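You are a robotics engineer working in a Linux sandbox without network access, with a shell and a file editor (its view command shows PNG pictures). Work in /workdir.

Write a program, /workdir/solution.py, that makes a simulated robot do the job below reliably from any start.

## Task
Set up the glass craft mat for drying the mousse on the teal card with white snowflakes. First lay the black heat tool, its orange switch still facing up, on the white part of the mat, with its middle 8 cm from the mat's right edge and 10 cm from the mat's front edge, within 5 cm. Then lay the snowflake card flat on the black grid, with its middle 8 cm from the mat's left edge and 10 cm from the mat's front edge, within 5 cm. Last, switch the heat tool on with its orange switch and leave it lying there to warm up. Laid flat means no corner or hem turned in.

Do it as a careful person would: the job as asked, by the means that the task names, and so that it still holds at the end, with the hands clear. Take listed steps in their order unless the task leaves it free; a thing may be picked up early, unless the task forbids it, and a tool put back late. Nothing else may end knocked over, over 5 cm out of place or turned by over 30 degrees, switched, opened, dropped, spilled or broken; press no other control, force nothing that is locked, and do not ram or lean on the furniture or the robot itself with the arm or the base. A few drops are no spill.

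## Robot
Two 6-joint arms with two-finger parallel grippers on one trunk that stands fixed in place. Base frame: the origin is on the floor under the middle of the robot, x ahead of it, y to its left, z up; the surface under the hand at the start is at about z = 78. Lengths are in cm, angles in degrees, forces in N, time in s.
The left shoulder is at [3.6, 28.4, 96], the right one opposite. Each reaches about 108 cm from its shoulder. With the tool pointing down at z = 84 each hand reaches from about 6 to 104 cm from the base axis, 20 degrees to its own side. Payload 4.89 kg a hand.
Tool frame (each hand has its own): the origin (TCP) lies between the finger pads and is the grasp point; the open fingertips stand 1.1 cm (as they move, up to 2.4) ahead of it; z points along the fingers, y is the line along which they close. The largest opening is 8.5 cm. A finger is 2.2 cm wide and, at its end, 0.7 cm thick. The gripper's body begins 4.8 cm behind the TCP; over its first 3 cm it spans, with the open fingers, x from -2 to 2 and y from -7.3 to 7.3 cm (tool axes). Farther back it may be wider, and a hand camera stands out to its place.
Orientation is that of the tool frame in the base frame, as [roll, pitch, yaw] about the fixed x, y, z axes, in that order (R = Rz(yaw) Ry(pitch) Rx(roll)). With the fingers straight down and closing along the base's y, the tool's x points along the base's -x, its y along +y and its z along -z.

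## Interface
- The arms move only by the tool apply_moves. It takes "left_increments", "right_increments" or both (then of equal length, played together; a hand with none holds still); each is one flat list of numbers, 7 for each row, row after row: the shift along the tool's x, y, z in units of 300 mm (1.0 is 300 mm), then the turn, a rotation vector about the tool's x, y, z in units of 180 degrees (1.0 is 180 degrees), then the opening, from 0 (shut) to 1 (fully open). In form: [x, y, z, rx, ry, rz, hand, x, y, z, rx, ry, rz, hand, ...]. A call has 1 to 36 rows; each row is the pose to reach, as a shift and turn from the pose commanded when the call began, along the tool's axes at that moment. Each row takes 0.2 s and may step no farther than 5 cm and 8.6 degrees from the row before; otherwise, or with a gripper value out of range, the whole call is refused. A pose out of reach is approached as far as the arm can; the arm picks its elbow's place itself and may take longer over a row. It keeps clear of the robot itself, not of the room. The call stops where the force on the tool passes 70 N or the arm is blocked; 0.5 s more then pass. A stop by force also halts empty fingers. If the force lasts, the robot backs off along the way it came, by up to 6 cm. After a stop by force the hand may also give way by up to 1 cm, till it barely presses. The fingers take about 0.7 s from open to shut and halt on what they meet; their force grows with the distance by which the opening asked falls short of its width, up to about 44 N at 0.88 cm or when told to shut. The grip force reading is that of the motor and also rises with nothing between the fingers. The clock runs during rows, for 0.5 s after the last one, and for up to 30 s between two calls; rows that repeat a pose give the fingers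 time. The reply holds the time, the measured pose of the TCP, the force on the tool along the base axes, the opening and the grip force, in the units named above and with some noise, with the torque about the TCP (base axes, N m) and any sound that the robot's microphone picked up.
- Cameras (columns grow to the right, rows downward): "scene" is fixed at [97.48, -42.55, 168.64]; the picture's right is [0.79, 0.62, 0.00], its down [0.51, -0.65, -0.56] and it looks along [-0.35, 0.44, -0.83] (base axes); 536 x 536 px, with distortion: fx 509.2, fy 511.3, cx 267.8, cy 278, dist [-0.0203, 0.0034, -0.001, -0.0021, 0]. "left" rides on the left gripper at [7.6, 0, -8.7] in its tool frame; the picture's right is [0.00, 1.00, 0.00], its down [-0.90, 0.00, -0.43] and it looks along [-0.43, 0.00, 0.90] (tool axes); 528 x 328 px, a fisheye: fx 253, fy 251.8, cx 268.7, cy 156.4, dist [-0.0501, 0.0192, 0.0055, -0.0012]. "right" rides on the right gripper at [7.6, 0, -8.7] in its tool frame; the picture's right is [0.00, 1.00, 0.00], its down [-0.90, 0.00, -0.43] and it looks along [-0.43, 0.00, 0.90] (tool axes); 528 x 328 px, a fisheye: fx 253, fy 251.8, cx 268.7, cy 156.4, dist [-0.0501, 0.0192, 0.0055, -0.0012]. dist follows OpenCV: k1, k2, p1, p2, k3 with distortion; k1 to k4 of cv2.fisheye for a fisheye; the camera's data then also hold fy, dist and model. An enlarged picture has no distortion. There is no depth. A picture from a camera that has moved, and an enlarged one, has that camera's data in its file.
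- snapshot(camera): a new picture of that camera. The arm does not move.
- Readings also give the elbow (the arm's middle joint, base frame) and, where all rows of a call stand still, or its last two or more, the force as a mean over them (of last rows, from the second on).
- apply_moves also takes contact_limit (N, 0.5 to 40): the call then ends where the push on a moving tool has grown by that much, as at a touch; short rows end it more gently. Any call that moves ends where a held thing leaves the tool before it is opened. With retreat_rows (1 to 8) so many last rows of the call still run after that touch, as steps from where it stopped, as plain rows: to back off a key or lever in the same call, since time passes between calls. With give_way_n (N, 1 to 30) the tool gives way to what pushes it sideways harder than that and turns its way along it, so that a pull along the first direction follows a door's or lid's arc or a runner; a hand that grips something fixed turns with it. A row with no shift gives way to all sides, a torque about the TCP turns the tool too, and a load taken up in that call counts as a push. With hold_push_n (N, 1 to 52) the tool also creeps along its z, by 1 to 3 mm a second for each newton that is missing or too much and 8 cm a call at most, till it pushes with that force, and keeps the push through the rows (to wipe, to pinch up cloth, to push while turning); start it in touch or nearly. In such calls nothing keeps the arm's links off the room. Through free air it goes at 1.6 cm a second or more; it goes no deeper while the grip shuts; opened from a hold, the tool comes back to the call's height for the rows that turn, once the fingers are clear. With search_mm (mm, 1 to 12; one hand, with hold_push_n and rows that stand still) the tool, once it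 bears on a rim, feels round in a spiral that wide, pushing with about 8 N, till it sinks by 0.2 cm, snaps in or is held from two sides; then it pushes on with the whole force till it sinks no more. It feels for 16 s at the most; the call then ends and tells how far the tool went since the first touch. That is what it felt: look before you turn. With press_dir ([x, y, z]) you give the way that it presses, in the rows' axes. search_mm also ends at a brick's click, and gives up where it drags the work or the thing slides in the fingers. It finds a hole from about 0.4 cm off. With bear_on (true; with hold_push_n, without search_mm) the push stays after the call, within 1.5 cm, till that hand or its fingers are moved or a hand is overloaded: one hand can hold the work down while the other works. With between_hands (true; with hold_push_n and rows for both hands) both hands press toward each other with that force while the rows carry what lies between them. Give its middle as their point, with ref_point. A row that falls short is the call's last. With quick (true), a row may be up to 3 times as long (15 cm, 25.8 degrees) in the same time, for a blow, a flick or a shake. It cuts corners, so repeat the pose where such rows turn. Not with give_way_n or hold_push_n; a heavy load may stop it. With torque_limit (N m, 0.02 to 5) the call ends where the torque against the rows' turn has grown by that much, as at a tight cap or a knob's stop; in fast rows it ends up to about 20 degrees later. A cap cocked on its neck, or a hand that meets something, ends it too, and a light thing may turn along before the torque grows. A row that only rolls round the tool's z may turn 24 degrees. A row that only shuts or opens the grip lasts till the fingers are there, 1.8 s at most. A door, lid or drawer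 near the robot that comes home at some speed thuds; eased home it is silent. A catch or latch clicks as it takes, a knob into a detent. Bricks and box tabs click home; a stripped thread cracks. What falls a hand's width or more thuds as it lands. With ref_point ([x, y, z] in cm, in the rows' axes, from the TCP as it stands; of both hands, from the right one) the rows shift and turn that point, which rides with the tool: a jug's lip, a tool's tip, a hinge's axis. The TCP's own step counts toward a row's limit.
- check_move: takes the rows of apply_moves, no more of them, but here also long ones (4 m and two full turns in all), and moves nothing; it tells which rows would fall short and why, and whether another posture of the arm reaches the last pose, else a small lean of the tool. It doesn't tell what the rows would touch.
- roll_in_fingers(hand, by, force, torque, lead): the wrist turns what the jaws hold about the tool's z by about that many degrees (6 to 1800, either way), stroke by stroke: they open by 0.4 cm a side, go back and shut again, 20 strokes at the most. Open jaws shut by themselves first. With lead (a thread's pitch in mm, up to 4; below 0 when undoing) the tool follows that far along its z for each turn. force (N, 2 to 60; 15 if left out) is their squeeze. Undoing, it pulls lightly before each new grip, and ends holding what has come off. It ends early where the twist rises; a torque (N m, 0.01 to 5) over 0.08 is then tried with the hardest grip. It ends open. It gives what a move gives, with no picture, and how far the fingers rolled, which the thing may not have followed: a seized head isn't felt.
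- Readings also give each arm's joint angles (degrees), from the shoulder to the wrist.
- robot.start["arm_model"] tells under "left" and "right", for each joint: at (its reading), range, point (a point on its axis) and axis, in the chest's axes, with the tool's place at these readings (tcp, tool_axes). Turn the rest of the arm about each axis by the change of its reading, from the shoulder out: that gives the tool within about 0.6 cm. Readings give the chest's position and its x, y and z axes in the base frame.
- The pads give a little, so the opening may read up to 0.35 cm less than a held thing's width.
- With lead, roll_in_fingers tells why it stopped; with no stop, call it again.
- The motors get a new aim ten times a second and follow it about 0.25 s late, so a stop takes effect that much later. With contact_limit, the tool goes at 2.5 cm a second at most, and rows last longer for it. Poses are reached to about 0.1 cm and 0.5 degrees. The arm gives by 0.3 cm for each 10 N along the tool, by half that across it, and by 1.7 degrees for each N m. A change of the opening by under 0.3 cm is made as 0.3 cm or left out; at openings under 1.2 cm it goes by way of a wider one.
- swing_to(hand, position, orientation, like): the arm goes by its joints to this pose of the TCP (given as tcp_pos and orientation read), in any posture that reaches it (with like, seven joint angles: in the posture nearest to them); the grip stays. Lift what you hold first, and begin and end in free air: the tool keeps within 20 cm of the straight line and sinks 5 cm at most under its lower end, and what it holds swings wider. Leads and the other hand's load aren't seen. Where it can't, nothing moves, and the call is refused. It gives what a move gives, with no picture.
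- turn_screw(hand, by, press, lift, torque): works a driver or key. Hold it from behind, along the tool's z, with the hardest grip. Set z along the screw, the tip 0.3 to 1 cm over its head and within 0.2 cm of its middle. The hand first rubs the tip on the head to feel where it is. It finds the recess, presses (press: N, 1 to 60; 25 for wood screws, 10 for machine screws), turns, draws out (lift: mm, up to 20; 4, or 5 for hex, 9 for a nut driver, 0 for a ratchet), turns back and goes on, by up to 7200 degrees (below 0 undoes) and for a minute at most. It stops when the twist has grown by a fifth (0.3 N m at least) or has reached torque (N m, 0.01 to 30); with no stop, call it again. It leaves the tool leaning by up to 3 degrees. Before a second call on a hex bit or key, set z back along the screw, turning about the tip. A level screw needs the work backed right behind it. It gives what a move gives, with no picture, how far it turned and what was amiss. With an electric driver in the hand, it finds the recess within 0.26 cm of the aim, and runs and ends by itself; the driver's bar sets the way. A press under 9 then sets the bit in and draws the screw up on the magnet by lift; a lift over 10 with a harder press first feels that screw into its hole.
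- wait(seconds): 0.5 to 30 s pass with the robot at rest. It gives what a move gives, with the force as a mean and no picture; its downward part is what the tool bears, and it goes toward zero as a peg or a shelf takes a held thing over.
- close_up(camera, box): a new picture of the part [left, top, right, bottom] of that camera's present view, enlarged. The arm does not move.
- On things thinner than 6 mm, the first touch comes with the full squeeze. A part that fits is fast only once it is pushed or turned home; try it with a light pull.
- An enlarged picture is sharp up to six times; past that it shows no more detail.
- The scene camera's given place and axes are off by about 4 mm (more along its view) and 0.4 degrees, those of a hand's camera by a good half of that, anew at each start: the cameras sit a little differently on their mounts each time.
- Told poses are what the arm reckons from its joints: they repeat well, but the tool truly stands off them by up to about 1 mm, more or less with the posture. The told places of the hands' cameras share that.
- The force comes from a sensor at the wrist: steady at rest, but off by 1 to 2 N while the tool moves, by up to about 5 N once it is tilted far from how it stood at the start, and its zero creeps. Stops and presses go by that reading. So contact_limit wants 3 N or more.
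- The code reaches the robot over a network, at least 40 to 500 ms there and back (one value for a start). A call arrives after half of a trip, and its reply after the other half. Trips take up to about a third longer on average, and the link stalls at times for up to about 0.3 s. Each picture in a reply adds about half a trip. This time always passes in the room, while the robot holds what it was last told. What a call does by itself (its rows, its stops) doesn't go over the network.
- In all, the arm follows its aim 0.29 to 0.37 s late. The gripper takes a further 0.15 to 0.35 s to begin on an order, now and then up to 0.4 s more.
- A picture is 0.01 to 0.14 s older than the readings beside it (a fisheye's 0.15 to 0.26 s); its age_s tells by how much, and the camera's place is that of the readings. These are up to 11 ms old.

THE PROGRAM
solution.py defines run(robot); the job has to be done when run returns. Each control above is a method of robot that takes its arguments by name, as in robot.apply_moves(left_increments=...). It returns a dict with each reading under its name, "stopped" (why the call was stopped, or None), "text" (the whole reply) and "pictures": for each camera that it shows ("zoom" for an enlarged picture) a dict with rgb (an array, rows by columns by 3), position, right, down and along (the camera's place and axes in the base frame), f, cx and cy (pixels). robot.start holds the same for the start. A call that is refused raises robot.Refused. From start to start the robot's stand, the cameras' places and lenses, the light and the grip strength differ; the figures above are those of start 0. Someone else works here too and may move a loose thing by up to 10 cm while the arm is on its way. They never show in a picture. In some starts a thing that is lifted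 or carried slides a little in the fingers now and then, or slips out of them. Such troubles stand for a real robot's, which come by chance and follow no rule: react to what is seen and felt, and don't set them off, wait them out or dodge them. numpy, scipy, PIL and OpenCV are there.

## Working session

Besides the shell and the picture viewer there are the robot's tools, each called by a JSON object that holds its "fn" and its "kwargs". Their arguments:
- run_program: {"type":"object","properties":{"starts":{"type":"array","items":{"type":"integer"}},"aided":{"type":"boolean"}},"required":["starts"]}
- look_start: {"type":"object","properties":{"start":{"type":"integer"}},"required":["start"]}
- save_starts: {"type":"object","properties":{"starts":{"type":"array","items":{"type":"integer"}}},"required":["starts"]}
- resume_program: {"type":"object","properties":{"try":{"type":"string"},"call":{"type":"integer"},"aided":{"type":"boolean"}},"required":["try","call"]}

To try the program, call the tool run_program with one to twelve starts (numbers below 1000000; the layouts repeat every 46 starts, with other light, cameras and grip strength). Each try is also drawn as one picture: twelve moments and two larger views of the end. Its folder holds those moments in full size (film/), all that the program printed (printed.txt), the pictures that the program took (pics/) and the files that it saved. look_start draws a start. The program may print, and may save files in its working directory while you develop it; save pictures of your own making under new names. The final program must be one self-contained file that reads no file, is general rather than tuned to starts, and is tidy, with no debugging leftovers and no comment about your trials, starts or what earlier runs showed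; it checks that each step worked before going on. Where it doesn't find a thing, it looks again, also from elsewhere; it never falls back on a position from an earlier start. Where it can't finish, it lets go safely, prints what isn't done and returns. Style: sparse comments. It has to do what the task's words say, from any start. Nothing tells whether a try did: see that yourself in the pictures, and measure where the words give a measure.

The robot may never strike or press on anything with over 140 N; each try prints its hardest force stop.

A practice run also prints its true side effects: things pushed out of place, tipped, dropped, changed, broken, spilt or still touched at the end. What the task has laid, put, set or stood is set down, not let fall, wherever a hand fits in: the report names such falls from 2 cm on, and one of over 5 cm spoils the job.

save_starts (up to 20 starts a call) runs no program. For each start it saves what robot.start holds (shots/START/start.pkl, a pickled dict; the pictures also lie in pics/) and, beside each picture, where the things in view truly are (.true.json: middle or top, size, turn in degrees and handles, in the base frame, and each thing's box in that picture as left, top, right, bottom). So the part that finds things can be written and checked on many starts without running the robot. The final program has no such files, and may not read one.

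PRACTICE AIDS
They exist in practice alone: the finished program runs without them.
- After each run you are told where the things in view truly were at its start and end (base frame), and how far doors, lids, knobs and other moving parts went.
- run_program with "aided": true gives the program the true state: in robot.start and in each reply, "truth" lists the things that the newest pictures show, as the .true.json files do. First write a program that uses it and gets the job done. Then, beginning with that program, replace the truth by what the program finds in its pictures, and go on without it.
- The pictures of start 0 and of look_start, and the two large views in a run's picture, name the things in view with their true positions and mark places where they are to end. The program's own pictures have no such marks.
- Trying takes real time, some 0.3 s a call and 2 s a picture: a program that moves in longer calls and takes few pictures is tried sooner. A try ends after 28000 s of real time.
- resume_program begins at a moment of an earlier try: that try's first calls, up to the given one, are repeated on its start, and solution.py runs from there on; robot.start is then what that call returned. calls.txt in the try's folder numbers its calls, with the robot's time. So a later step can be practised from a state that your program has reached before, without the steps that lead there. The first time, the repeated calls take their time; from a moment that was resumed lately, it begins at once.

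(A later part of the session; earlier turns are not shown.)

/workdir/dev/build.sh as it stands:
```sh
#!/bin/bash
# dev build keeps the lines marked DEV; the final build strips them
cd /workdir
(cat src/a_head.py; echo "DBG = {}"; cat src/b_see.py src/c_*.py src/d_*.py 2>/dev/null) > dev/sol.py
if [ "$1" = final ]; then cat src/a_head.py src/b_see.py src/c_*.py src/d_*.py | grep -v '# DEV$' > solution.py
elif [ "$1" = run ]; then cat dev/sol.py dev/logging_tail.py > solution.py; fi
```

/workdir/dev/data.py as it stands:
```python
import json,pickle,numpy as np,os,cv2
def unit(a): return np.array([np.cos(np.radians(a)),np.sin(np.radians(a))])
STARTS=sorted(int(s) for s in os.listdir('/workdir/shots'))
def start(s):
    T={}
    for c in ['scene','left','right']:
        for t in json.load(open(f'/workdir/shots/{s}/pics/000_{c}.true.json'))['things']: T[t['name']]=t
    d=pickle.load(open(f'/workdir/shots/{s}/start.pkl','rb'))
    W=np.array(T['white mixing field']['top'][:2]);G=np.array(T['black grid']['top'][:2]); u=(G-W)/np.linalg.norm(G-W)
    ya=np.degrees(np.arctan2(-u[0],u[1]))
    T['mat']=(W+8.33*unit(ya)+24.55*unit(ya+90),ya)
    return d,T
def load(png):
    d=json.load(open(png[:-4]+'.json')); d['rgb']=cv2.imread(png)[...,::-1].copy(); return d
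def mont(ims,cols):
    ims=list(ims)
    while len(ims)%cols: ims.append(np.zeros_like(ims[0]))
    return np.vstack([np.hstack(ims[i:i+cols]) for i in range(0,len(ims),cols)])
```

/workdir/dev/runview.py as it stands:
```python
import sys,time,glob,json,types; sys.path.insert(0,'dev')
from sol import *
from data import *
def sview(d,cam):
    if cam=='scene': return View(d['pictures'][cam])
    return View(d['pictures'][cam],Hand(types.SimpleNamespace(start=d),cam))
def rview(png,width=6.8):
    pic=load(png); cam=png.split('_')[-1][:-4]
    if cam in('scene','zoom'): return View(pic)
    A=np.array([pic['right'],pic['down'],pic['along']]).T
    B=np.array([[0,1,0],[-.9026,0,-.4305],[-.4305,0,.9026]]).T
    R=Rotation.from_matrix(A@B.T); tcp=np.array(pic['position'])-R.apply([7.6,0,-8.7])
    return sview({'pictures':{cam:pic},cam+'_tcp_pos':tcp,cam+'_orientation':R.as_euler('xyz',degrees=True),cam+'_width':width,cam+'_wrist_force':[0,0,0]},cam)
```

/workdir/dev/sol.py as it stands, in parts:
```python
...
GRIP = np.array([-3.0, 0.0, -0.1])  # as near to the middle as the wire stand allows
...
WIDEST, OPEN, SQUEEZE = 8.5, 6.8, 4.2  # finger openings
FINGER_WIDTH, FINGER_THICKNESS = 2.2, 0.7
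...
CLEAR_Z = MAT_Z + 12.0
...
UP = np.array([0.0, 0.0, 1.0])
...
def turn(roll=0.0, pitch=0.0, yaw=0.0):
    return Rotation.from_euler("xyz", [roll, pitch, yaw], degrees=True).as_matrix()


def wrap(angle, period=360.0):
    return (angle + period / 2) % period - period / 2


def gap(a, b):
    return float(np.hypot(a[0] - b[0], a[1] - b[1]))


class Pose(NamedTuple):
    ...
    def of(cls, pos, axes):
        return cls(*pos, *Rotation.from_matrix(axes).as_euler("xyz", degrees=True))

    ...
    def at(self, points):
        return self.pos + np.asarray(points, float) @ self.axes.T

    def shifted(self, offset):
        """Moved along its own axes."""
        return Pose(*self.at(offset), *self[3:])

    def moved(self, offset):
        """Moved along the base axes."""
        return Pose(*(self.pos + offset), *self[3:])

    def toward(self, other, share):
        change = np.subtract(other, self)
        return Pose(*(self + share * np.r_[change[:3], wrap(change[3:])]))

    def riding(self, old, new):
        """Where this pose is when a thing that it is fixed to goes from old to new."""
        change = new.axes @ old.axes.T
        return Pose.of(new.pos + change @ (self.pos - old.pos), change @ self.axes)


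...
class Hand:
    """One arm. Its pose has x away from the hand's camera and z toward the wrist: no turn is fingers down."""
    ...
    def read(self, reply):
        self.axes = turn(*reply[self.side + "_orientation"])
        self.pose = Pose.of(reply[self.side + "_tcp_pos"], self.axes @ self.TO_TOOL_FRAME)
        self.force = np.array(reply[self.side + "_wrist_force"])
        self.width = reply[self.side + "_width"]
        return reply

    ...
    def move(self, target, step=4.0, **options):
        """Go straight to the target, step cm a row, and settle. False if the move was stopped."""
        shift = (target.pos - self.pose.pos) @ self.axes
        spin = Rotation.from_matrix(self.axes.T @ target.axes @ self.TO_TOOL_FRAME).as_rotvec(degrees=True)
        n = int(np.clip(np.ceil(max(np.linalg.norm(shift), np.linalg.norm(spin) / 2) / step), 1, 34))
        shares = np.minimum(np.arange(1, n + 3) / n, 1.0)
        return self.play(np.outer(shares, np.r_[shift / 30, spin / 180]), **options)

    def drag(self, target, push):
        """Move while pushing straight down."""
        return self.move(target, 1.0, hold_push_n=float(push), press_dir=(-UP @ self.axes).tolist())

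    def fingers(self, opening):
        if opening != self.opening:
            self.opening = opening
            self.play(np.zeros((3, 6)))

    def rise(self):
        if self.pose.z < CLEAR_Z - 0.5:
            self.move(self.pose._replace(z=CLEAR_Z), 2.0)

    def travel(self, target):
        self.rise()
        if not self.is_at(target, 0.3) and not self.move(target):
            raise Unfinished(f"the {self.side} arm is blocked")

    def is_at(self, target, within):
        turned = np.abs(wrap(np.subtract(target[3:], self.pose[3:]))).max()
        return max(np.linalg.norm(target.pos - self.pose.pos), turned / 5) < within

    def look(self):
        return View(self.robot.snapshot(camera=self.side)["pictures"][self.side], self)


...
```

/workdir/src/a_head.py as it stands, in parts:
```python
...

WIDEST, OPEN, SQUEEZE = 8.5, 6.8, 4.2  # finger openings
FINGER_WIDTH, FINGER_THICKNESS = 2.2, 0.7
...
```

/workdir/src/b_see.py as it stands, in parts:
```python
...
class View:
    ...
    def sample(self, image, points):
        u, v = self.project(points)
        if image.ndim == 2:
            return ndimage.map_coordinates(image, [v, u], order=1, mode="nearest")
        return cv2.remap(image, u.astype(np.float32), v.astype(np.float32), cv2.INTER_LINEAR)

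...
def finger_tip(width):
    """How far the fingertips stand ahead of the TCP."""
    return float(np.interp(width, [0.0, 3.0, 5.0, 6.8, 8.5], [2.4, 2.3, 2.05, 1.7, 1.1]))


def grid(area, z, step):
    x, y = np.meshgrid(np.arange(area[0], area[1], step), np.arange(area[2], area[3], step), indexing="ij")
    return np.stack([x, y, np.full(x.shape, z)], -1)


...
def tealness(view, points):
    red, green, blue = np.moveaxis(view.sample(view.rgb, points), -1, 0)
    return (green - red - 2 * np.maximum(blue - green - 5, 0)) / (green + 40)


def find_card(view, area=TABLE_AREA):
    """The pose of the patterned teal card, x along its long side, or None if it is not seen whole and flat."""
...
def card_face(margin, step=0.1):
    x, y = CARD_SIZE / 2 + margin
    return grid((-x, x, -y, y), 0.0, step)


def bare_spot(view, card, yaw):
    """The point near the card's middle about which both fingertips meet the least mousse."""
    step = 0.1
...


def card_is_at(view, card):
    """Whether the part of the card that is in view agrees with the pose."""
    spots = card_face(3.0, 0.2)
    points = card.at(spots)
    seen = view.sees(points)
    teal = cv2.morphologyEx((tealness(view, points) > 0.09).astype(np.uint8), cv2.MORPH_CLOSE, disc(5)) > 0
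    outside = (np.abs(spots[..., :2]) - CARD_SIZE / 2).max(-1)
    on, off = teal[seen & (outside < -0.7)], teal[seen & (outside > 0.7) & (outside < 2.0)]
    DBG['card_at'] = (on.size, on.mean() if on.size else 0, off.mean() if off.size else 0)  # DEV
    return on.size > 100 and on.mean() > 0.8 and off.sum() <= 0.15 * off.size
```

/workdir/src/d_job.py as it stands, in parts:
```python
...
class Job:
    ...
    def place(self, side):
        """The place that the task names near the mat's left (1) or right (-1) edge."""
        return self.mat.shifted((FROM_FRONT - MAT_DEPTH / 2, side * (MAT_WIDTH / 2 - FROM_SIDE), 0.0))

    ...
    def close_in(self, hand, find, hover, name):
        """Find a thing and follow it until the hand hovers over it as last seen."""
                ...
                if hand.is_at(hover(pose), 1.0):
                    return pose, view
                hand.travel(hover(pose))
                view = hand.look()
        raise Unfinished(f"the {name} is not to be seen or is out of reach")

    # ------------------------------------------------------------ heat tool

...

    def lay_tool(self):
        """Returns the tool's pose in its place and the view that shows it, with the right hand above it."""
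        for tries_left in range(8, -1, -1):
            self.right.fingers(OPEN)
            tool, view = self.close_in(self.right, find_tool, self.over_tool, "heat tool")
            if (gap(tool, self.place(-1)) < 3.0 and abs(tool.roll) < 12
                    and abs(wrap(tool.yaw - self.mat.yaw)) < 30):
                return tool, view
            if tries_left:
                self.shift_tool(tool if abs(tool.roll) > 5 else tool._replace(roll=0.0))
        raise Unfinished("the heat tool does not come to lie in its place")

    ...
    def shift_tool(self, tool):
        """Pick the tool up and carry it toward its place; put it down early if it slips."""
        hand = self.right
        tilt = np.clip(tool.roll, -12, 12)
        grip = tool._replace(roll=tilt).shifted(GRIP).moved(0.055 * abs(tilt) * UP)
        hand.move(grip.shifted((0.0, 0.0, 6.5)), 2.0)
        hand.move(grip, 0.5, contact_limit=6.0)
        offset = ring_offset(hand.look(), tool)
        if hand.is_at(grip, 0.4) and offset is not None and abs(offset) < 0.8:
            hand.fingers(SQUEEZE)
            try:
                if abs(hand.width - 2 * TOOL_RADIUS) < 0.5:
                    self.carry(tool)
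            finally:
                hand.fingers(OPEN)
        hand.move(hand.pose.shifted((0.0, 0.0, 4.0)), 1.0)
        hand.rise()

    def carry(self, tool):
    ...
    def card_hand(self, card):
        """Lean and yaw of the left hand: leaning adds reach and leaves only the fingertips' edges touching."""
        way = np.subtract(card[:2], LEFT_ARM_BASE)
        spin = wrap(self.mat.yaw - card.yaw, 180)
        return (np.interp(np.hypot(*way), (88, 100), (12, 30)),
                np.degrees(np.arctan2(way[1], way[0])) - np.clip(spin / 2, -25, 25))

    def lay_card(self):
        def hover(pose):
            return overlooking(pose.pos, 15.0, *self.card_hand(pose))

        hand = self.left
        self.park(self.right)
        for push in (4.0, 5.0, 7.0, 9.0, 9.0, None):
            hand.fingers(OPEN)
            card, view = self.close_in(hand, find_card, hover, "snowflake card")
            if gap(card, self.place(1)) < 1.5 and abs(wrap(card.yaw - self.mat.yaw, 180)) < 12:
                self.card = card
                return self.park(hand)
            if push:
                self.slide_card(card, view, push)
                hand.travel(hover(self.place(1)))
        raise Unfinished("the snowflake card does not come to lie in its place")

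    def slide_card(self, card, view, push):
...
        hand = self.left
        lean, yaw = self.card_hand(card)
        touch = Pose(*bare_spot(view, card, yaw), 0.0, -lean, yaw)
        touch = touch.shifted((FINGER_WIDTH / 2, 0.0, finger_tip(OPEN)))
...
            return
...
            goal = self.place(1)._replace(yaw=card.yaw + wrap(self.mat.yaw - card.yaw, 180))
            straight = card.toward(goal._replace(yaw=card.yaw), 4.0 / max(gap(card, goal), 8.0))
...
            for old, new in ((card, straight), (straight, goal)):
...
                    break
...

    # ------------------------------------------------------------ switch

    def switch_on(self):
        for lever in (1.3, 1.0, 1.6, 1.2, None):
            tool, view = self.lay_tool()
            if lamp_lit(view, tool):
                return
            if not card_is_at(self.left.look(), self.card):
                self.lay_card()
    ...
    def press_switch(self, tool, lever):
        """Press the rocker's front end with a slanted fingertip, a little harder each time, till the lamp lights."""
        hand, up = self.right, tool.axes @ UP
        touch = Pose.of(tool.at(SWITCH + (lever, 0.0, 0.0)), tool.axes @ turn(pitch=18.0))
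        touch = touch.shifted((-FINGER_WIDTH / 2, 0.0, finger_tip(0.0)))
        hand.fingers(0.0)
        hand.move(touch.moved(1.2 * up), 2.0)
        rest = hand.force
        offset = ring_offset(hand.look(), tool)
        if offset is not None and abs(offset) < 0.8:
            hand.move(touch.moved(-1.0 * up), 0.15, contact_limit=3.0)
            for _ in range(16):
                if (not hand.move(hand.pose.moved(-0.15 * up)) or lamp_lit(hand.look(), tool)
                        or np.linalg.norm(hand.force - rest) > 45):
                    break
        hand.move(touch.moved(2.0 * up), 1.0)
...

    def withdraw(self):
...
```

```bash
cd /workdir && python - <<'EOF'
s=open('src/d_job.py').read()
a=s.index("    def slide_card"); b=s.index("    # ------------------------------------------------------------ switch")
s=s[:a]+'''    def slide_card(self, card, view, push):
        """The card is too thin to pinch, so two fingertips draw it; they land slowly to spare the wet mousse."""
        hand = self.left
        lean, yaw = self.card_hand(card)
        touch = Pose(*bare_spot(view, card, yaw), 0.0, -lean, yaw)
        touch = touch.shifted((FINGER_WIDTH / 2, 0.0, finger_tip(OPEN)))
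        hand.move(touch.moved(UP), 2.0)
        push = max(push + hand.force[2], 1.0)
        if not (hand.is_at(touch.moved(UP), 0.5) and card_is_at(hand.look(), card)):
            return
        hand.move(touch.moved(-0.6 * UP), 0.05, contact_limit=3.0)
        if abs(hand.pose.z - touch.z) < 0.55:
            goal = self.place(1)._replace(yaw=card.yaw + wrap(self.mat.yaw - card.yaw, 180))
            straight = card.toward(goal._replace(yaw=card.yaw), 4.0 / max(gap(card, goal), 8.0))
            hand.drag(hand.pose, push)
            for old, new in ((card, straight), (straight, goal)):
                if not (hand.drag(hand.pose.riding(old, new), push) and card_is_at(hand.look(), new)):
                    break
        hand.move(hand.pose.moved(0.6 * UP), 0.1)

'''+s[b:]
s=s.replace('''        def hover(pose):
            return Pose(*pose.at(GRIP)[:2], CLEAR_Z, yaw=pose.yaw)

        for tries_left''','''        for tries_left''').replace("self.close_in(self.right, find_tool, hover,","self.close_in(self.right, find_tool, self.over_tool,")
s=s.replace('''    def lay_tool(self):''','''    @staticmethod
    def over_tool(tool):
        return Pose(*tool.at(GRIP)[:2], CLEAR_Z, yaw=tool.yaw)

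    def lay_tool(self):''')
s=s.replace('''        hand.move(touch.moved(2.0 * up), 1.0)
        hand.rise()
''','''        hand.move(touch.moved(2.0 * up), 1.0)
        hand.travel(self.over_tool(tool))
''')
s=s.replace('''                hand.rise()
                hand.travel(hover(self.place(1)))''','''                hand.travel(hover(self.place(1)))''')
open('src/d_job.py','w').write(s)

s=open('src/b_see.py').read()
a=s.index("def bare_spot"); b=s.index("def card_is_at")
s=s[:a]+'''def bare_spot(view, card, yaw):
    """The point near the card's middle about which both fingertips meet the least mousse."""
    step = 0.1
    face = card_face(-1.0, step)
    teal = tealness(view, card.at(face))
    bare = ndimage.gaussian_filter(teal / np.maximum(ndimage.maximum_filter(teal, round(2.5 / step)), 0.05), 3)
    tip = (turn(yaw=yaw - card.yaw) @ (0.0, (OPEN + FINGER_THICKNESS) / 2, 0.0))[:2] / step
    merit = np.minimum(*(ndimage.shift(bare, side * tip, order=1) for side in (-1, 1)))
    merit -= 0.01 * (face ** 2).sum(-1)
    return card.at(face[np.unravel_index(merit.argmax(), merit.shape)])


'''+s[b:]
open('src/b_see.py','w').write(s)
EOF
dev/build.sh run; cat > dev/t9.py <<'EOF'
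from runview import *
ims=[]
for f in ['runs/013_start0/pics/041_left.png']+[sorted(glob.glob(f'runs/013_start{s}/pics/*_left.png'))[3] for s in (1,2)]+[sorted(glob.glob(f'runs/008_start{s}/pics/*_left.png'))[2] for s in (3,4,6,7,8,9,10)]:
    v=rview(f); c=find_card(v); yaw=v.hand and Pose.of([0,0,0],v.hand[1]@Hand.TO_TOOL_FRAME).yaw
    p=bare_spot(v,c,yaw); im=v.sample(v.rgb,c.at(grid((-8,8,-6.5,6.5),0,0.045))).astype(np.uint8)[...,::-1].copy()
    for s in(-1,1):
        q=(p+turn(yaw=yaw)@(0,s*3.75,0)-c.pos)@c.axes
        cv2.circle(im,(int((q[1]+6.5)/0.045),int((q[0]+8)/0.045)),8,(0,0,255),2)
    ims.append(im)
cv2.imwrite('dev/a.png',mont(ims,5))
EOF
python dev/t9.py
```

```text
(no output)
```

View /workdir/dev/a.png

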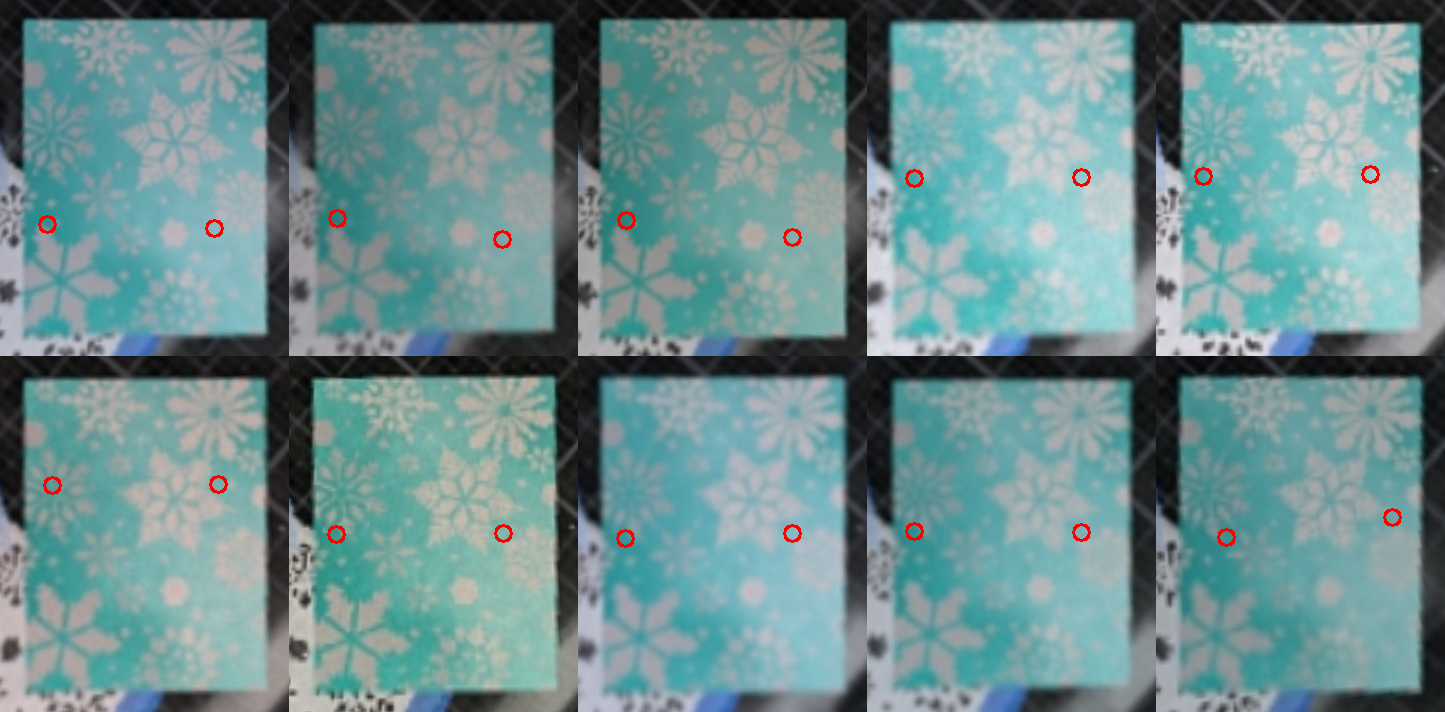

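```bash
cd /workdir && python - <<'EOF'
s=open('src/b_see.py').read()
a=s.index("def bare_spot"); b=s.index("def card_is_at")
s=s[:a]+'''def bare_spot(view, card, yaw, near):
    """A point on the card, close to the given one, about which both fingertips meet little mousse."""
    step = 0.1
    face = card.at(card_face(-1.6, step))
    teal = tealness(view, face)
    bare = ndimage.gaussian_filter(teal / np.maximum(ndimage.maximum_filter(teal, round(2.5 / step)), 0.05), 3)
    tip = (turn(yaw=yaw - card.yaw) @ (0.0, (NARROW + FINGER_THICKNESS) / 2, 0.0))[:2] / step
    merit = np.minimum(*(ndimage.shift(bare, side * tip, order=1, cval=-1.0) for side in (-1, 1)))
    merit -= 0.02 * ((face - near) ** 2).sum(-1)
    return face[np.unravel_index(merit.argmax(), merit.shape)]


'''+s[b:]
open('src/b_see.py','w').write(s)
s=open('src/a_head.py').read()
s=s.replace("WIDEST, OPEN, SQUEEZE = 8.5, 6.8, 4.2","WIDEST, OPEN, NARROW, SQUEEZE = 8.5, 6.8, 5.0, 4.2")
open('src/a_head.py','w').write(s)
s=open('src/d_job.py').read()
a=s.index("        hand = self.left\n        lean, yaw"); b=s.index("        hand.move(touch.moved(UP), 2.0)")
s=s[:a]+'''        hand = self.left
        goal = self.place(1)._replace(yaw=card.yaw + wrap(self.mat.yaw - card.yaw, 180))
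        straight = card.toward(goal._replace(yaw=card.yaw), 4.0 / max(gap(card, goal), 8.0))
        lean, yaw = self.card_hand(card)
        touch = Pose(*bare_spot(view, card, yaw, card.toward(straight, 0.45).pos), 0.0, -lean, yaw)
        touch = touch.shifted((FINGER_WIDTH / 2, 0.0, finger_tip(NARROW)))
        hand.fingers(NARROW)
'''+s[b:]
s=s.replace('''            goal = self.place(1)._replace(yaw=card.yaw + wrap(self.mat.yaw - card.yaw, 180))
            straight = card.toward(goal._replace(yaw=card.yaw), 4.0 / max(gap(card, goal), 8.0))
            hand.drag(hand.pose, push)''','''            hand.drag(hand.pose, push)''')
open('src/d_job.py','w').write(s)
EOF
dev/build.sh run; sed -i 's/p=bare_spot(v,c,yaw);/p=bare_spot(v,c,yaw,c.at((-1.67,0.67,0)));/; s/s\*3.75/s*2.85/' dev/t9.py; python dev/t9.py
```

```text
(no output)
```

View /workdir/dev/a.png

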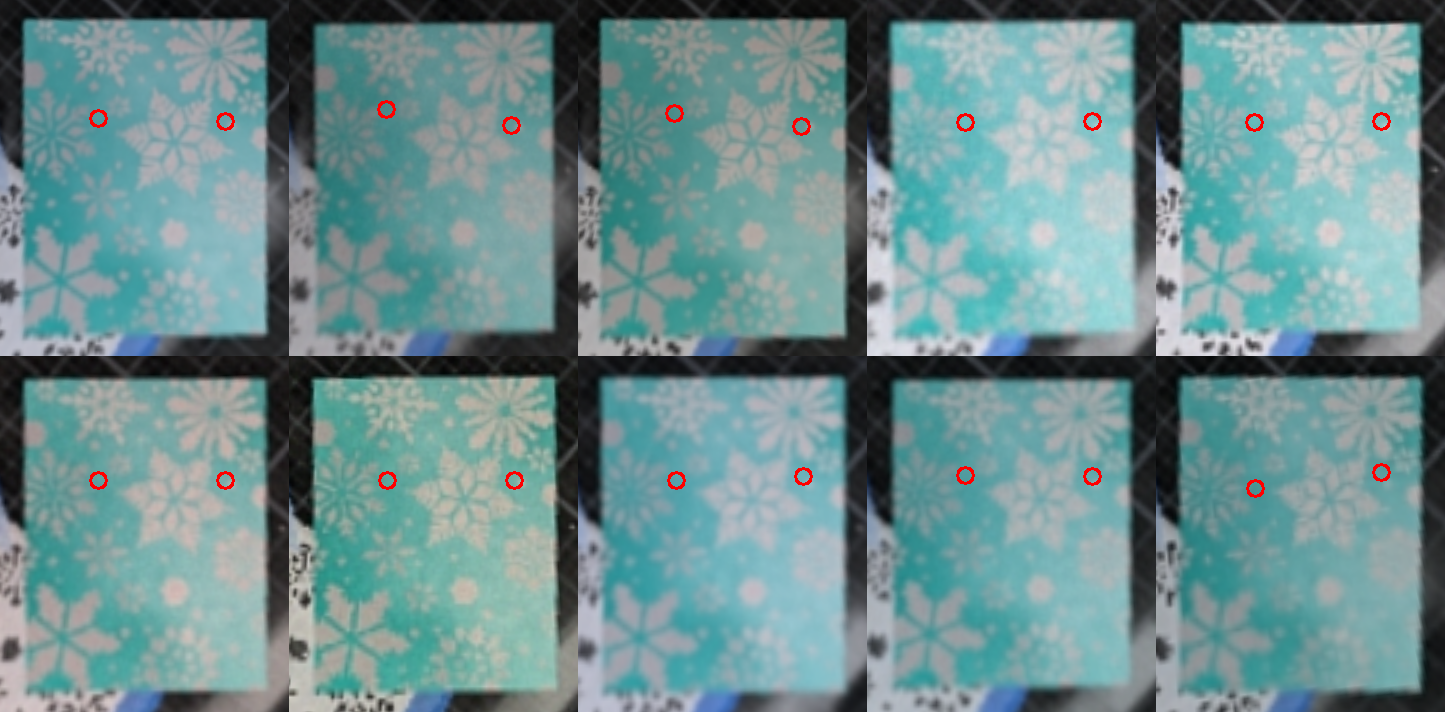

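```bash
cd /workdir && python - <<'EOF'
import sys; sys.path.insert(0,'dev')
from data import *
R=[]
for s in STARTS:
    d,T=start(s); c=T['teal snowflake card']['centre']; R.append((round(np.hypot(c[0]-6,c[1]-42),1),s,np.round(T['mat'][0]).tolist(),round(T['mat'][1])))
R.sort(); print(R[-6:],R[:3]); print(sorted(R,key=lambda r:r[3])[:2],sorted(R,key=lambda r:r[3])[-2:])
EOF
cat > dev/digest.py <<'EOF'
import sys,glob,re
for d in sorted(glob.glob(f'/workdir/runs/{sys.argv[1]}_start*'),key=lambda d:int(d.split('start')[-1])):
    L=open(d+'/log.txt').read().splitlines()
    rings=[l.split()[2] for l in L if 'ring_offset' in l]
    jars=[re.findall(r'\], (0\.\d+)\]',l)[:3] for l in L if 'find_jars' in l]
    fails=[l.split()[1] for l in L if re.match(r'\s+# (find_\w+ None|card_is_at False)',l)]
    stops=[l.split()[0]+':'+l.split('STOP')[1][28:75] for l in L if 'STOP' in l and 'changed by as much' not in l]
    press=[float(re.search(r'F \[.*?, .*?, (.*?)\]',l)[1]) for l in L if ' R ' in l and ' w 0.0' in l]
    cards=[l.split('] ')[0].split('[')[1] for l in L if 'card_is_at' in l]
    print(d.split('start')[-1],'ring',' '.join(rings),'| jars',*jars[0],'| drags',sum('hold_push' in l for l in L),'| on>=',min(float(c.split(',')[1]) for c in cards) if cards else '','off<=',max(float(c.split(',')[2]) for c in cards) if cards else '','| press',max(press or [0]),'|',fails,stops,open(d+'/printed.txt').read().strip()[:200])
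EOF
```

```text
[(np.float64(93.4), 35, [85.0, -16.0], -6), (np.float64(93.4), 127, [85.0, -16.0], -6), (np.float64(94.4), 18, [86.0, -16.0], -7), (np.float64(94.5), 110, [86.0, -16.0], -7), (np.float64(94.7), 32, [87.0, -15.0], -6), (np.float64(94.7), 124, [87.0, -15.0], -6)] [(np.float64(79.8), 1, [79.0, -1.0], 4), (np.float64(80.0), 39, [81.0, 3.0], 6), (np.float64(80.4), 16, [81.0, 2.0], 3)]
[(np.float64(88.8), 8, [82.0, -11.0], -7), (np.float64(88.8), 100, [82.0, -11.0], -7)] [(np.float64(86.4), 22, [88.0, 2.0], 6), (np.float64(86.4), 114, [88.0, 2.0], 6)]
```

{"fn": "run_program", "kwargs": {"starts": [32,18,22,39,14,15,16,17]}}

```text
start 32: the program ran to its end; ended at 192 s after 96 calls; force stops 0; side effects: none; picture: runs/023_start32/film.png
truly, at the start (base frame, cm): heat tool middle [77.4, -20.7, 81.3], turned 40.0 degrees; white mixing field top [76.5, -38.5, 78.7], turned -96.0 degrees; teal snowflake card middle [85.7, -9.2, 78.7], its own corners [[77.2, -6.6, 78.7], [85.4, -18.0, 78.8], [94.1, -11.7, 78.7], [86.0, -0.3, 78.7]], 100% lying open; black grid top [81.2, 8.3, 78.7], turned -96.0 degrees; heat tool switch middle [74.7, -23.0, 84.1], turned to -0.0 degrees (shut 0.0, open 14.0); craft spatula middle [53.8, -20.6, 78.6], turned -6.0 degrees
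truly, at the end (base frame, cm): heat tool middle [77.0, -36.4, 81.3], turned -15.0 degrees; white mixing field top [76.5, -38.5, 78.7], turned -96.0 degrees; teal snowflake card middle [80.9, 7.4, 78.7], its own corners [[73.1, 3.1, 78.7], [87.0, 0.9, 78.7], [88.7, 11.6, 78.7], [74.8, 13.8, 78.7]], 100% lying open; black grid top [81.2, 8.3, 78.7], turned -96.0 degrees; heat tool switch middle [73.6, -35.6, 84.1], turned to 14.0 degrees (shut 0.0, open 14.0); wire stand middle [76.9, -41.1, 81.1], turned to 0.0 degrees (shut 0.0, open 65.0); right tape strip middle [79.8, -29.1, 78.9], turned -98.0 degrees; heat tool cord middle [71.2, -52.5, 78.8]; snowflake stencil middle [80.4, -21.5, 78.7], turned -92.0 degrees; pearl mousse jar middle [90.4, -31.9, 80.2], turned -21.0 degrees; plain teal card middle [77.5, 25.8, 78.0], its own corners [[72.3, 32.9, 78.0], [71.9, 18.9, 78.0], [82.7, 18.6, 78.0], [83.1, 32.6, 78.0]], 100% lying open; left tape strip middle [77.9, -15.1, 78.9], turned -98.0 degrees; far tape strip middle [89.2, -20.7, 78.9], turned -98.0 degrees; white card middle [91.0, 24.9, 78.0], its own corners [[87.0, 32.8, 78.0], [84.4, 19.0, 78.0], [95.0, 17.0, 78.0], [97.6, 30.8, 78.0]], 100% lying open; craft spatula middle [53.8, -20.6, 78.6], turned -6.0 degrees; pearl jar lid middle [97.3, -41.3, 79.4], turned -96.0 degrees
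truly, parts that move: heat tool switch turns from 0 (shut) to 14 (open) degrees: -0 at the start, -0 to 14 on the way, 14 at the end; wire stand turns from 0 (shut) to 65 (open) degrees: 0 at the start, 0 to 0 on the way, 0 at the end

start 18: the program ran to its end; ended at 118 s after 68 calls; force stops 0; side effects: none; picture: runs/023_start18/film.png
truly, at the start (base frame, cm): heat tool middle [76.1, -21.8, 81.3], turned 39.0 degrees; white mixing field top [74.9, -39.5, 78.7], turned -97.0 degrees; teal snowflake card middle [84.5, -10.4, 78.7], its own corners [[76.1, -7.7, 78.7], [84.1, -19.2, 78.8], [93.0, -13.1, 78.7], [85.0, -1.5, 78.7]], 100% lying open; black grid top [80.5, 7.2, 78.7], turned -97.0 degrees; heat tool switch middle [73.3, -24.0, 84.1], turned to -0.0 degrees (shut 0.0, open 14.0); craft spatula middle [52.5, -21.2, 78.6], turned -7.0 degrees; wire stand middle [79.8, -24.6, 81.3], turned to 0.0 degrees (shut 0.0, open 65.0)
truly, at the end (base frame, cm): heat tool middle [75.0, -37.7, 81.3], turned -17.0 degrees; white mixing field top [74.9, -39.5, 78.7], turned -97.0 degrees; teal snowflake card middle [80.1, 6.1, 78.7], its own corners [[72.6, 1.5, 78.7], [86.5, 0.0, 78.7], [87.7, 10.7, 78.7], [73.7, 12.2, 78.7]], 100% lying open; black grid top [80.5, 7.2, 78.7], turned -97.0 degrees; heat tool switch middle [71.7, -36.8, 84.1], turned to 14.0 degrees (shut 0.0, open 14.0); wire stand middle [74.8, -42.4, 81.1], turned to 0.0 degrees (shut 0.0, open 65.0); right tape strip middle [79.6, -27.7, 78.9], turned -97.0 degrees; heat tool cord middle [68.9, -52.9, 78.8]; pearl mousse jar middle [88.8, -33.1, 80.2], turned -22.0 degrees; plain teal card middle [77.0, 24.7, 78.0], its own corners [[72.0, 32.0, 78.0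], [71.3, 18.0, 78.0], [82.1, 17.4, 78.0], [82.8, 31.4, 78.0]], 100% lying open; snowflake stencil middle [79.9, -20.1, 78.7], turned -90.0 degrees; left tape strip middle [77.3, -13.7, 78.9], turned -97.0 degrees; white card middle [90.5, 23.6, 78.0], its own corners [[86.6, 31.6, 78.0], [83.8, 17.9, 78.0], [94.3, 15.6, 78.0], [97.2, 29.3, 78.0]], 100% lying open; far tape strip middle [88.7, -19.0, 78.9], turned -97.0 degrees; pearl jar lid middle [95.6, -42.7, 79.4], turned -97.0 degrees; craft spatula middle [52.5, -21.2, 78.6], turned -7.0 degrees
truly, parts that move: heat tool switch turns from 0 (shut) to 14 (open) degrees: -0 at the start, -0 to 14 on the way, 14 at the end; wire stand turns from 0 (shut) to 65 (open) degrees: 0 at the start, 0 to 0 on the way, 0 at the end

start 22: the program ran to its end; ended at 117 s after 70 calls; force stops 0; side effects: none; picture: runs/023_start22/film.png
truly, at the start (base frame, cm): heat tool middle [79.4, -5.7, 81.3], turned 51.0 degrees; white mixing field top [82.1, -23.2, 78.7], turned -84.0 degrees; teal snowflake card middle [85.1, 7.3, 78.7], its own corners [[76.3, 8.1, 78.7], [86.6, -1.4, 78.8], [93.9, 6.5, 78.7], [83.6, 16.0, 78.7]], 100% lying open; black grid top [77.2, 23.5, 78.7], turned -84.0 degrees; heat tool switch middle [77.2, -8.4, 84.1], turned to -0.0 degrees (shut 0.0, open 14.0); craft spatula middle [56.3, -10.3, 78.6], turned 6.0 degrees; plain teal card middle [70.0, 39.9, 78.0], its own corners [[63.5, 45.8, 78.0], [65.9, 32.0, 78.0], [76.5, 33.9, 78.0], [74.1, 47.7, 78.0]], 100% lying open; wire stand middle [83.7, -7.7, 81.3], turned to 0.0 degrees (shut 0.0, open 65.0)
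truly, at the end (base frame, cm): heat tool middle [82.2, -21.3, 81.3], turned -3.0 degrees; white mixing field top [82.1, -23.2, 78.7], turned -84.0 degrees; teal snowflake card middle [77.1, 22.7, 78.7], its own corners [[70.6, 16.7, 78.7], [84.5, 18.0, 78.7], [83.6, 28.7, 78.7], [69.6, 27.5, 78.7]], 100% lying open; black grid top [77.2, 23.5, 78.7], turned -84.0 degrees; heat tool switch middle [78.7, -21.2, 84.1], turned to 14.0 degrees (shut 0.0, open 14.0); wire stand middle [83.1, -25.9, 81.1], turned to 0.0 degrees (shut 0.0, open 65.0); right tape strip middle [84.1, -10.7, 78.9], turned -84.0 degrees; heat tool cord middle [79.5, -37.8, 78.8]; pearl mousse jar middle [94.3, -13.9, 80.2], turned -9.0 degrees; plain teal card middle [70.0, 39.9, 78.0], its own corners [[63.5, 45.8, 78.0], [65.9, 32.0, 78.0], [76.5, 33.9, 78.0], [74.1, 47.7, 78.0]], 100% lying open; snowflake stencil middle [82.7, -3.2, 78.7], turned -78.0 degrees; left tape strip middle [78.7, 2.4, 78.9], turned -84.0 degrees; white card middle [83.4, 41.7, 78.0], its own corners [[77.9, 48.7, 78.0], [78.1, 34.7, 78.0], [88.9, 34.8, 78.0], [88.7, 48.8, 78.0]], 100% lying open; far tape strip middle [91.1, -0.2, 78.9], turned -84.0 degrees; craft spatula middle [56.3, -10.3, 78.6], turned 6.0 degrees; pearl jar lid middle [103.1, -21.8, 79.4], turned -84.0 degrees
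truly, parts that move: heat tool switch turns from 0 (shut) to 14 (open) degrees: -0 at the start, -0 to 14 on the way, 14 at the end; wire stand turns from 0 (shut) to 65 (open) degrees: 0 at the start, 0 to 0 on the way, 0 at the end

start 39: the program ran to its end; ended at 118 s after 70 calls; force stops 0; side effects: none; picture: runs/023_start39/film.png
truly, at the start (base frame, cm): heat tool middle [73.0, -4.5, 81.3], turned 52.0 degrees; white mixing field top [75.8, -22.0, 78.7], turned -84.0 degrees; teal snowflake card middle [78.7, 8.5, 78.7], its own corners [[69.9, 9.3, 78.7], [80.3, -0.2, 78.8], [87.5, 7.8, 78.7], [77.2, 17.2, 78.7]], 100% lying open; black grid top [70.8, 24.7, 78.7], turned -84.0 degrees; heat tool switch middle [70.9, -7.2, 84.1], turned to -0.0 degrees (shut 0.0, open 14.0); plain teal card middle [63.5, 41.0, 78.0], its own corners [[56.9, 47.0, 78.0], [59.4, 33.2, 78.0], [70.0, 35.1, 78.0], [67.6, 48.9, 78.0]], 100% lying open; white card middle [76.8, 43.0, 78.0], its own corners [[71.3, 49.9, 78.0], [71.6, 35.9, 78.0], [82.4, 36.1, 78.0], [82.1, 50.1, 78.0]], 100% lying open; craft spatula middle [50.0, -9.2, 78.6], turned 6.0 degrees; wire stand middle [77.3, -6.4, 81.3], turned to 0.0 degrees (shut 0.0, open 65.0); brown gift tag middle [89.0, 42.3, 78.1], turned -76.0 degrees
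truly, at the end (base frame, cm): heat tool middle [76.2, -19.9, 81.3], turned -2.0 degrees; white mixing field top [75.8, -22.0, 78.7], turned -84.0 degrees; teal snowflake card middle [70.7, 23.9, 78.7], its own corners [[64.3, 17.8, 78.7], [78.2, 19.2, 78.7], [77.1, 30.0, 78.7], [63.2, 28.6, 78.7]], 100% lying open; black grid top [70.8, 24.7, 78.7], turned -84.0 degrees; heat tool switch middle [72.7, -19.9, 84.1], turned to 14.0 degrees (shut 0.0, open 14.0); wire stand middle [77.2, -24.5, 81.1], turned to 0.0 degrees (shut 0.0, open 65.0); right tape strip middle [77.7, -9.5, 78.9], turned -84.0 degrees; heat tool cord middle [75.7, -37.6, 78.8]; pearl mousse jar middle [88.0, -12.7, 80.2], turned -9.0 degrees; plain teal card middle [63.5, 41.0, 78.0], its own corners [[56.9, 47.0, 78.0], [59.4, 33.2, 78.0], [70.0, 35.1, 78.0], [67.6, 48.9, 78.0]], 100% lying open; snowflake stencil middle [76.4, -2.0, 78.7], turned -77.0 degrees; left tape strip middle [72.4, 3.6, 78.9], turned -84.0 degrees; white card middle [76.8, 43.0, 78.0], its own corners [[71.3, 49.9, 78.0], [71.6, 35.9, 78.0], [82.4, 36.1, 78.0], [82.1, 50.1, 78.0]], 100% lying open; far tape strip middle [84.7, 1.1, 78.9], turned -84.0 degrees; pearl jar lid middle [96.8, -20.5, 79.4], turned -84.0 degrees; craft spatula middle [50.0, -9.2, 78.6], turned 6.0 degrees
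truly, parts that move: heat tool switch turns from 0 (shut) to 14 (open) degrees: -0 at the start, -0 to 14 on the way, 14 at the end; wire stand turns from 0 (shut) to 65 (open) degrees: 0 at the start, 0 to 0 on the way, 0 at the end

start 14: the program ran to its end; ended at 109 s after 70 calls; force stops 0; side effects: none; picture: runs/023_start14/film.png
truly, at the start (base frame, cm): heat tool middle [75.6, -21.3, 81.3], turned 40.0 degrees; white mixing field top [74.8, -39.0, 78.7], turned -95.0 degrees; teal snowflake card middle [83.7, -9.6, 78.7], its own corners [[75.2, -7.1, 78.7], [83.5, -18.4, 78.8], [92.2, -12.1, 78.7], [84.0, -0.8, 78.7]], 100% lying open; black grid top [79.2, 7.8, 78.7], turned -95.0 degrees; heat tool switch middle [72.9, -23.5, 84.1], turned to -0.0 degrees (shut 0.0, open 14.0); wire stand middle [79.4, -24.0, 81.3], turned to 0.0 degrees (shut 0.0, open 65.0); heat tool cord middle [73.9, -54.4, 78.8]; right tape strip middle [79.2, -27.1, 78.9], turned -95.0 degrees; craft spatula middle [52.0, -21.3, 78.6], turned -5.0 degrees; pearl mousse jar middle [88.6, -32.2, 80.2], turned -20.0 degrees; snowflake stencil middle [79.3, -19.5, 78.7], turned -89.0 degrees; left tape strip middle [76.5, -13.2, 78.9], turned -95.0 degrees; heat tool plug middle [74.8, -71.1, 82.8], turned -95.0 degrees
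truly, at the end (base frame, cm): heat tool middle [75.6, -37.0, 81.3], turned -18.0 degrees; white mixing field top [74.8, -39.0, 78.7], turned -95.0 degrees; teal snowflake card middle [79.3, 7.0, 78.7], its own corners [[71.7, 2.5, 78.7], [85.6, 0.8, 78.7], [86.9, 11.5, 78.7], [73.0, 13.2, 78.7]], 100% lying open; black grid top [79.2, 7.8, 78.7], turned -95.0 degrees; heat tool switch middle [72.3, -36.1, 84.1], turned to 14.0 degrees (shut 0.0, open 14.0); wire stand middle [75.3, -41.7, 81.1], turned to 0.0 degrees (shut 0.0, open 65.0); right tape strip middle [79.2, -27.0, 78.9], turned -95.0 degrees; heat tool cord middle [69.4, -52.3, 78.8]; pearl mousse jar middle [88.6, -32.2, 80.2], turned -20.0 degrees; plain teal card middle [75.3, 25.3, 78.0], its own corners [[70.1, 32.4, 78.0], [69.7, 18.4, 78.0], [80.5, 18.1, 78.0], [80.9, 32.1, 78.0]], 100% lying open; snowflake stencil middle [79.3, -19.5, 78.7], turned -89.0 degrees; left tape strip middle [76.5, -13.2, 78.9], turned -95.0 degrees; white card middle [88.8, 24.5, 78.0], its own corners [[84.7, 32.4, 78.0], [82.2, 18.6, 78.0], [92.8, 16.6, 78.0], [95.4, 30.4, 78.0]], 100% lying open; far tape strip middle [88.1, -18.1, 78.9], turned -95.0 degrees; pearl jar lid middle [95.6, -41.6, 79.4], turned -95.0 degrees; glass craft mat middle [85.4, -15.3, 78.3], turned -95.0 degrees
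truly, parts that move: heat tool switch turns from 0 (shut) to 14 (open) degrees: -0 at the start, -0 to 14 on the way, 14 at the end; wire stand turns from 0 (shut) to 65 (open) degrees: 0 at the start, 0 to 0 on the way, 0 at the end

start 15: the program ran to its end; ended at 122 s after 68 calls; force stops 0; side effects: none; picture: runs/023_start15/film.png
truly, at the start (base frame, cm): heat tool middle [73.7, -14.3, 81.3], turned 44.0 degrees; white mixing field top [74.2, -32.1, 78.7], turned -91.0 degrees; teal snowflake card middle [81.1, -2.2, 78.7], its own corners [[72.4, -0.3, 78.7], [81.5, -11.0, 78.8], [89.7, -4.0, 78.7], [80.7, 6.7, 78.7]], 100% lying open; black grid top [75.3, 14.9, 78.7], turned -91.0 degrees; heat tool switch middle [71.2, -16.8, 84.1], turned to -0.0 degrees (shut 0.0, open 14.0); craft spatula middle [50.2, -16.0, 78.6], turned -1.0 degrees; wire stand middle [77.7, -16.8, 81.3], turned to 0.0 degrees (shut 0.0, open 65.0); right tape strip middle [77.8, -19.9, 78.9], turned -91.0 degrees; left tape strip middle [74.1, -6.2, 78.9], turned -91.0 degrees; snowflake stencil middle [77.3, -12.3, 78.7], turned -85.0 degrees; plain teal card middle [70.2, 32.0, 78.0], its own corners [[64.5, 38.8, 78.0], [65.1, 24.8, 78.0], [75.9, 25.3, 78.0], [75.3, 39.3, 78.0]], 100% lying open
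truly, at the end (base frame, cm): heat tool middle [74.4, -30.0, 81.3], turned -11.0 degrees; white mixing field top [74.2, -32.1, 78.7], turned -91.0 degrees; teal snowflake card middle [75.1, 14.3, 78.7], its own corners [[68.0, 9.1, 78.7], [82.0, 8.8, 78.7], [82.2, 19.6, 78.7], [68.2, 19.9, 78.7]], 100% lying open; black grid top [75.3, 14.9, 78.7], turned -91.0 degrees; heat tool switch middle [70.9, -29.5, 84.1], turned to 14.0 degrees (shut 0.0, open 14.0); wire stand middle [74.6, -34.7, 81.1], turned to 0.0 degrees (shut 0.0, open 65.0); right tape strip middle [77.8, -19.9, 78.9], turned -91.0 degrees; heat tool cord middle [69.6, -46.0, 78.8]; pearl mousse jar middle [87.5, -24.4, 80.2], turned -16.0 degrees; plain teal card middle [70.2, 32.0, 78.0], its own corners [[64.5, 38.8, 78.0], [65.1, 24.8, 78.0], [75.9, 25.3, 78.0], [75.3, 39.3, 78.0]], 100% lying open; snowflake stencil middle [77.4, -12.3, 78.7], turned -85.0 degrees; left tape strip middle [74.1, -6.2, 78.9], turned -91.0 degrees; white card middle [83.7, 32.2, 78.0], its own corners [[79.1, 39.8, 78.0], [77.6, 25.9, 78.0], [88.3, 24.7, 78.0], [89.8, 38.6, 78.0]], 100% lying open; far tape strip middle [86.1, -10.3, 78.9], turned -91.0 degrees; craft spatula middle [50.2, -16.0, 78.6], turned -1.0 degrees; pearl jar lid middle [95.2, -33.3, 79.4], turned -91.0 degrees
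truly, parts that move: heat tool switch turns from 0 (shut) to 14 (open) degrees: -0 at the start, -0 to 14 on the way, 14 at the end; wire stand turns from 0 (shut) to 65 (open) degrees: 0 at the start, 0 to 0 on the way, 0 at the end

start 16: the program ran to its end; ended at 106 s after 68 calls; force stops 0; side effects: none; picture: runs/023_start16/film.png
truly, at the start (base frame, cm): heat tool middle [72.4, -5.1, 81.3], turned 49.0 degrees; white mixing field top [74.4, -22.8, 78.7], turned -87.0 degrees; teal snowflake card middle [78.7, 7.6, 78.7], its own corners [[70.0, 8.8, 78.7], [79.9, -1.1, 78.8], [87.5, 6.5, 78.7], [77.6, 16.4, 78.7]], 100% lying open; black grid top [71.6, 24.2, 78.7], turned -87.0 degrees; heat tool switch middle [70.2, -7.8, 84.1], turned to -0.0 degrees (shut 0.0, open 14.0); plain teal card middle [65.0, 40.8, 78.0], its own corners [[58.8, 47.0, 78.0], [60.6, 33.2, 78.0], [71.3, 34.6, 78.0], [69.5, 48.4, 78.0]], 100% lying open; craft spatula middle [49.2, -8.8, 78.6], turned 3.0 degrees; wire stand middle [76.7, -7.2, 81.3], turned to 0.0 degrees (shut 0.0, open 65.0); white card middle [78.5, 42.1, 78.0], its own corners [[73.3, 49.3, 78.0], [72.9, 35.3, 78.0], [83.7, 35.0, 78.0], [84.1, 49.0, 78.0]], 100% lying open; right tape strip middle [76.9, -10.3, 78.9], turned -87.0 degrees; left tape strip middle [72.2, 3.0, 78.9], turned -87.0 degrees
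truly, at the end (base frame, cm): heat tool middle [74.9, -20.6, 81.3], turned -5.0 degrees; white mixing field top [74.4, -22.8, 78.7], turned -87.0 degrees; teal snowflake card middle [72.0, 23.2, 78.7], its own corners [[65.4, 17.4, 78.7], [79.4, 18.3, 78.7], [78.6, 29.1, 78.7], [64.7, 28.1, 78.7]], 100% lying open; black grid top [71.6, 24.2, 78.7], turned -87.0 degrees; heat tool switch middle [71.4, -20.4, 84.1], turned to 14.0 degrees (shut 0.0, open 14.0); wire stand middle [75.7, -25.2, 81.1], turned to 0.0 degrees (shut 0.0, open 65.0); right tape strip middle [76.9, -10.3, 78.9], turned -87.0 degrees; heat tool cord middle [71.4, -37.2, 78.8]; pearl mousse jar middle [87.0, -14.0, 80.2], turned -12.0 degrees; plain teal card middle [65.0, 40.8, 78.0], its own corners [[58.8, 47.0, 78.0], [60.6, 33.2, 78.0], [71.3, 34.6, 78.0], [69.5, 48.4, 78.0]], 100% lying open; snowflake stencil middle [75.9, -2.8, 78.7], turned -80.0 degrees; left tape strip middle [72.2, 3.0, 78.9], turned -87.0 degrees; white card middle [78.5, 42.1, 78.0], its own corners [[73.3, 49.3, 78.0], [72.9, 35.3, 78.0], [83.7, 35.0, 78.0], [84.1, 49.0, 78.0]], 100% lying open; far tape strip middle [84.4, -0.1, 78.9], turned -87.0 degrees; pearl jar lid middle [95.4, -22.2, 79.4], turned -87.0 degrees; glass craft mat middle [81.2, 2.3, 78.3], turned -87.0 degrees
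truly, parts that move: heat tool switch turns from 0 (shut) to 14 (open) degrees: -0 at the start, -0 to 14 on the way, 14 at the end; wire stand turns from 0 (shut) to 65 (open) degrees: 0 at the start, 0 to 0 on the way, 0 at the end

start 17: the program ran to its end; ended at 114 s after 68 calls; force stops 0; side effects: none; picture: runs/023_start17/film.png
truly, at the start (base frame, cm): heat tool middle [69.4, -17.6, 81.3], turned 41.0 degrees; white mixing field top [68.9, -35.3, 78.7], turned -95.0 degrees; teal snowflake card middle [77.4, -5.8, 78.7], its own corners [[68.9, -3.5, 78.7], [77.3, -14.7, 78.8], [85.9, -8.2, 78.7], [77.5, 3.0, 78.7]], 100% lying open; black grid top [72.6, 11.5, 78.7], turned -95.0 degrees; heat tool switch middle [66.8, -19.9, 84.1], turned to -0.0 degrees (shut 0.0, open 14.0); plain teal card middle [68.5, 28.9, 78.0], its own corners [[63.2, 36.0, 78.0], [63.0, 22.0, 78.0], [73.8, 21.9, 78.0], [74.0, 35.9, 78.0]], 100% lying open; white card middle [82.0, 28.3, 78.0], its own corners [[77.8, 36.1, 78.0], [75.5, 22.3, 78.0], [86.2, 20.5, 78.0], [88.5, 34.3, 78.0]], 100% lying open; left tape strip middle [70.3, -9.5, 78.9], turned -95.0 degrees
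truly, at the end (base frame, cm): heat tool middle [69.3, -33.4, 81.3], turned -16.0 degrees; white mixing field top [68.9, -35.3, 78.7], turned -95.0 degrees; teal snowflake card middle [72.9, 10.6, 78.7], its own corners [[65.4, 5.9, 78.7], [79.4, 4.6, 78.7], [80.3, 15.4, 78.7], [66.4, 16.7, 78.7]], 100% lying open; black grid top [72.6, 11.5, 78.7], turned -95.0 degrees; heat tool switch middle [65.9, -32.6, 84.1], turned to 14.0 degrees (shut 0.0, open 14.0); wire stand middle [69.2, -38.1, 81.1], turned to 0.0 degrees (shut 0.0, open 65.0); right tape strip middle [73.1, -23.3, 78.9], turned -95.0 degrees; heat tool cord middle [63.6, -48.8, 78.8]; pearl mousse jar middle [82.6, -28.4, 80.2], turned -20.0 degrees; plain teal card middle [68.5, 28.9, 78.0], its own corners [[63.2, 36.0, 78.0], [63.0, 22.0, 78.0], [73.8, 21.9, 78.0], [74.0, 35.9, 78.0]], 100% lying open; snowflake stencil middle [73.1, -15.8, 78.7], turned -88.0 degrees; left tape strip middle [70.3, -9.5, 78.9], turned -95.0 degrees; white card middle [82.0, 28.3, 78.0], its own corners [[77.8, 36.1, 78.0], [75.5, 22.3, 78.0], [86.2, 20.5, 78.0], [88.5, 34.3, 78.0]], 100% lying open; far tape strip middle [81.9, -14.3, 78.9], turned -95.0 degrees; pearl jar lid middle [89.8, -37.7, 79.4], turned -95.0 degrees; glass craft mat middle [79.2, -11.5, 78.3], turned -95.0 degrees
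truly, parts that move: heat tool switch turns from 0 (shut) to 14 (open) degrees: -0 at the start, -0 to 14 on the way, 14 at the end; wire stand turns from 0 (shut) to 65 (open) degrees: 0 at the start, 0 to 0 on the way, 0 at the end
```

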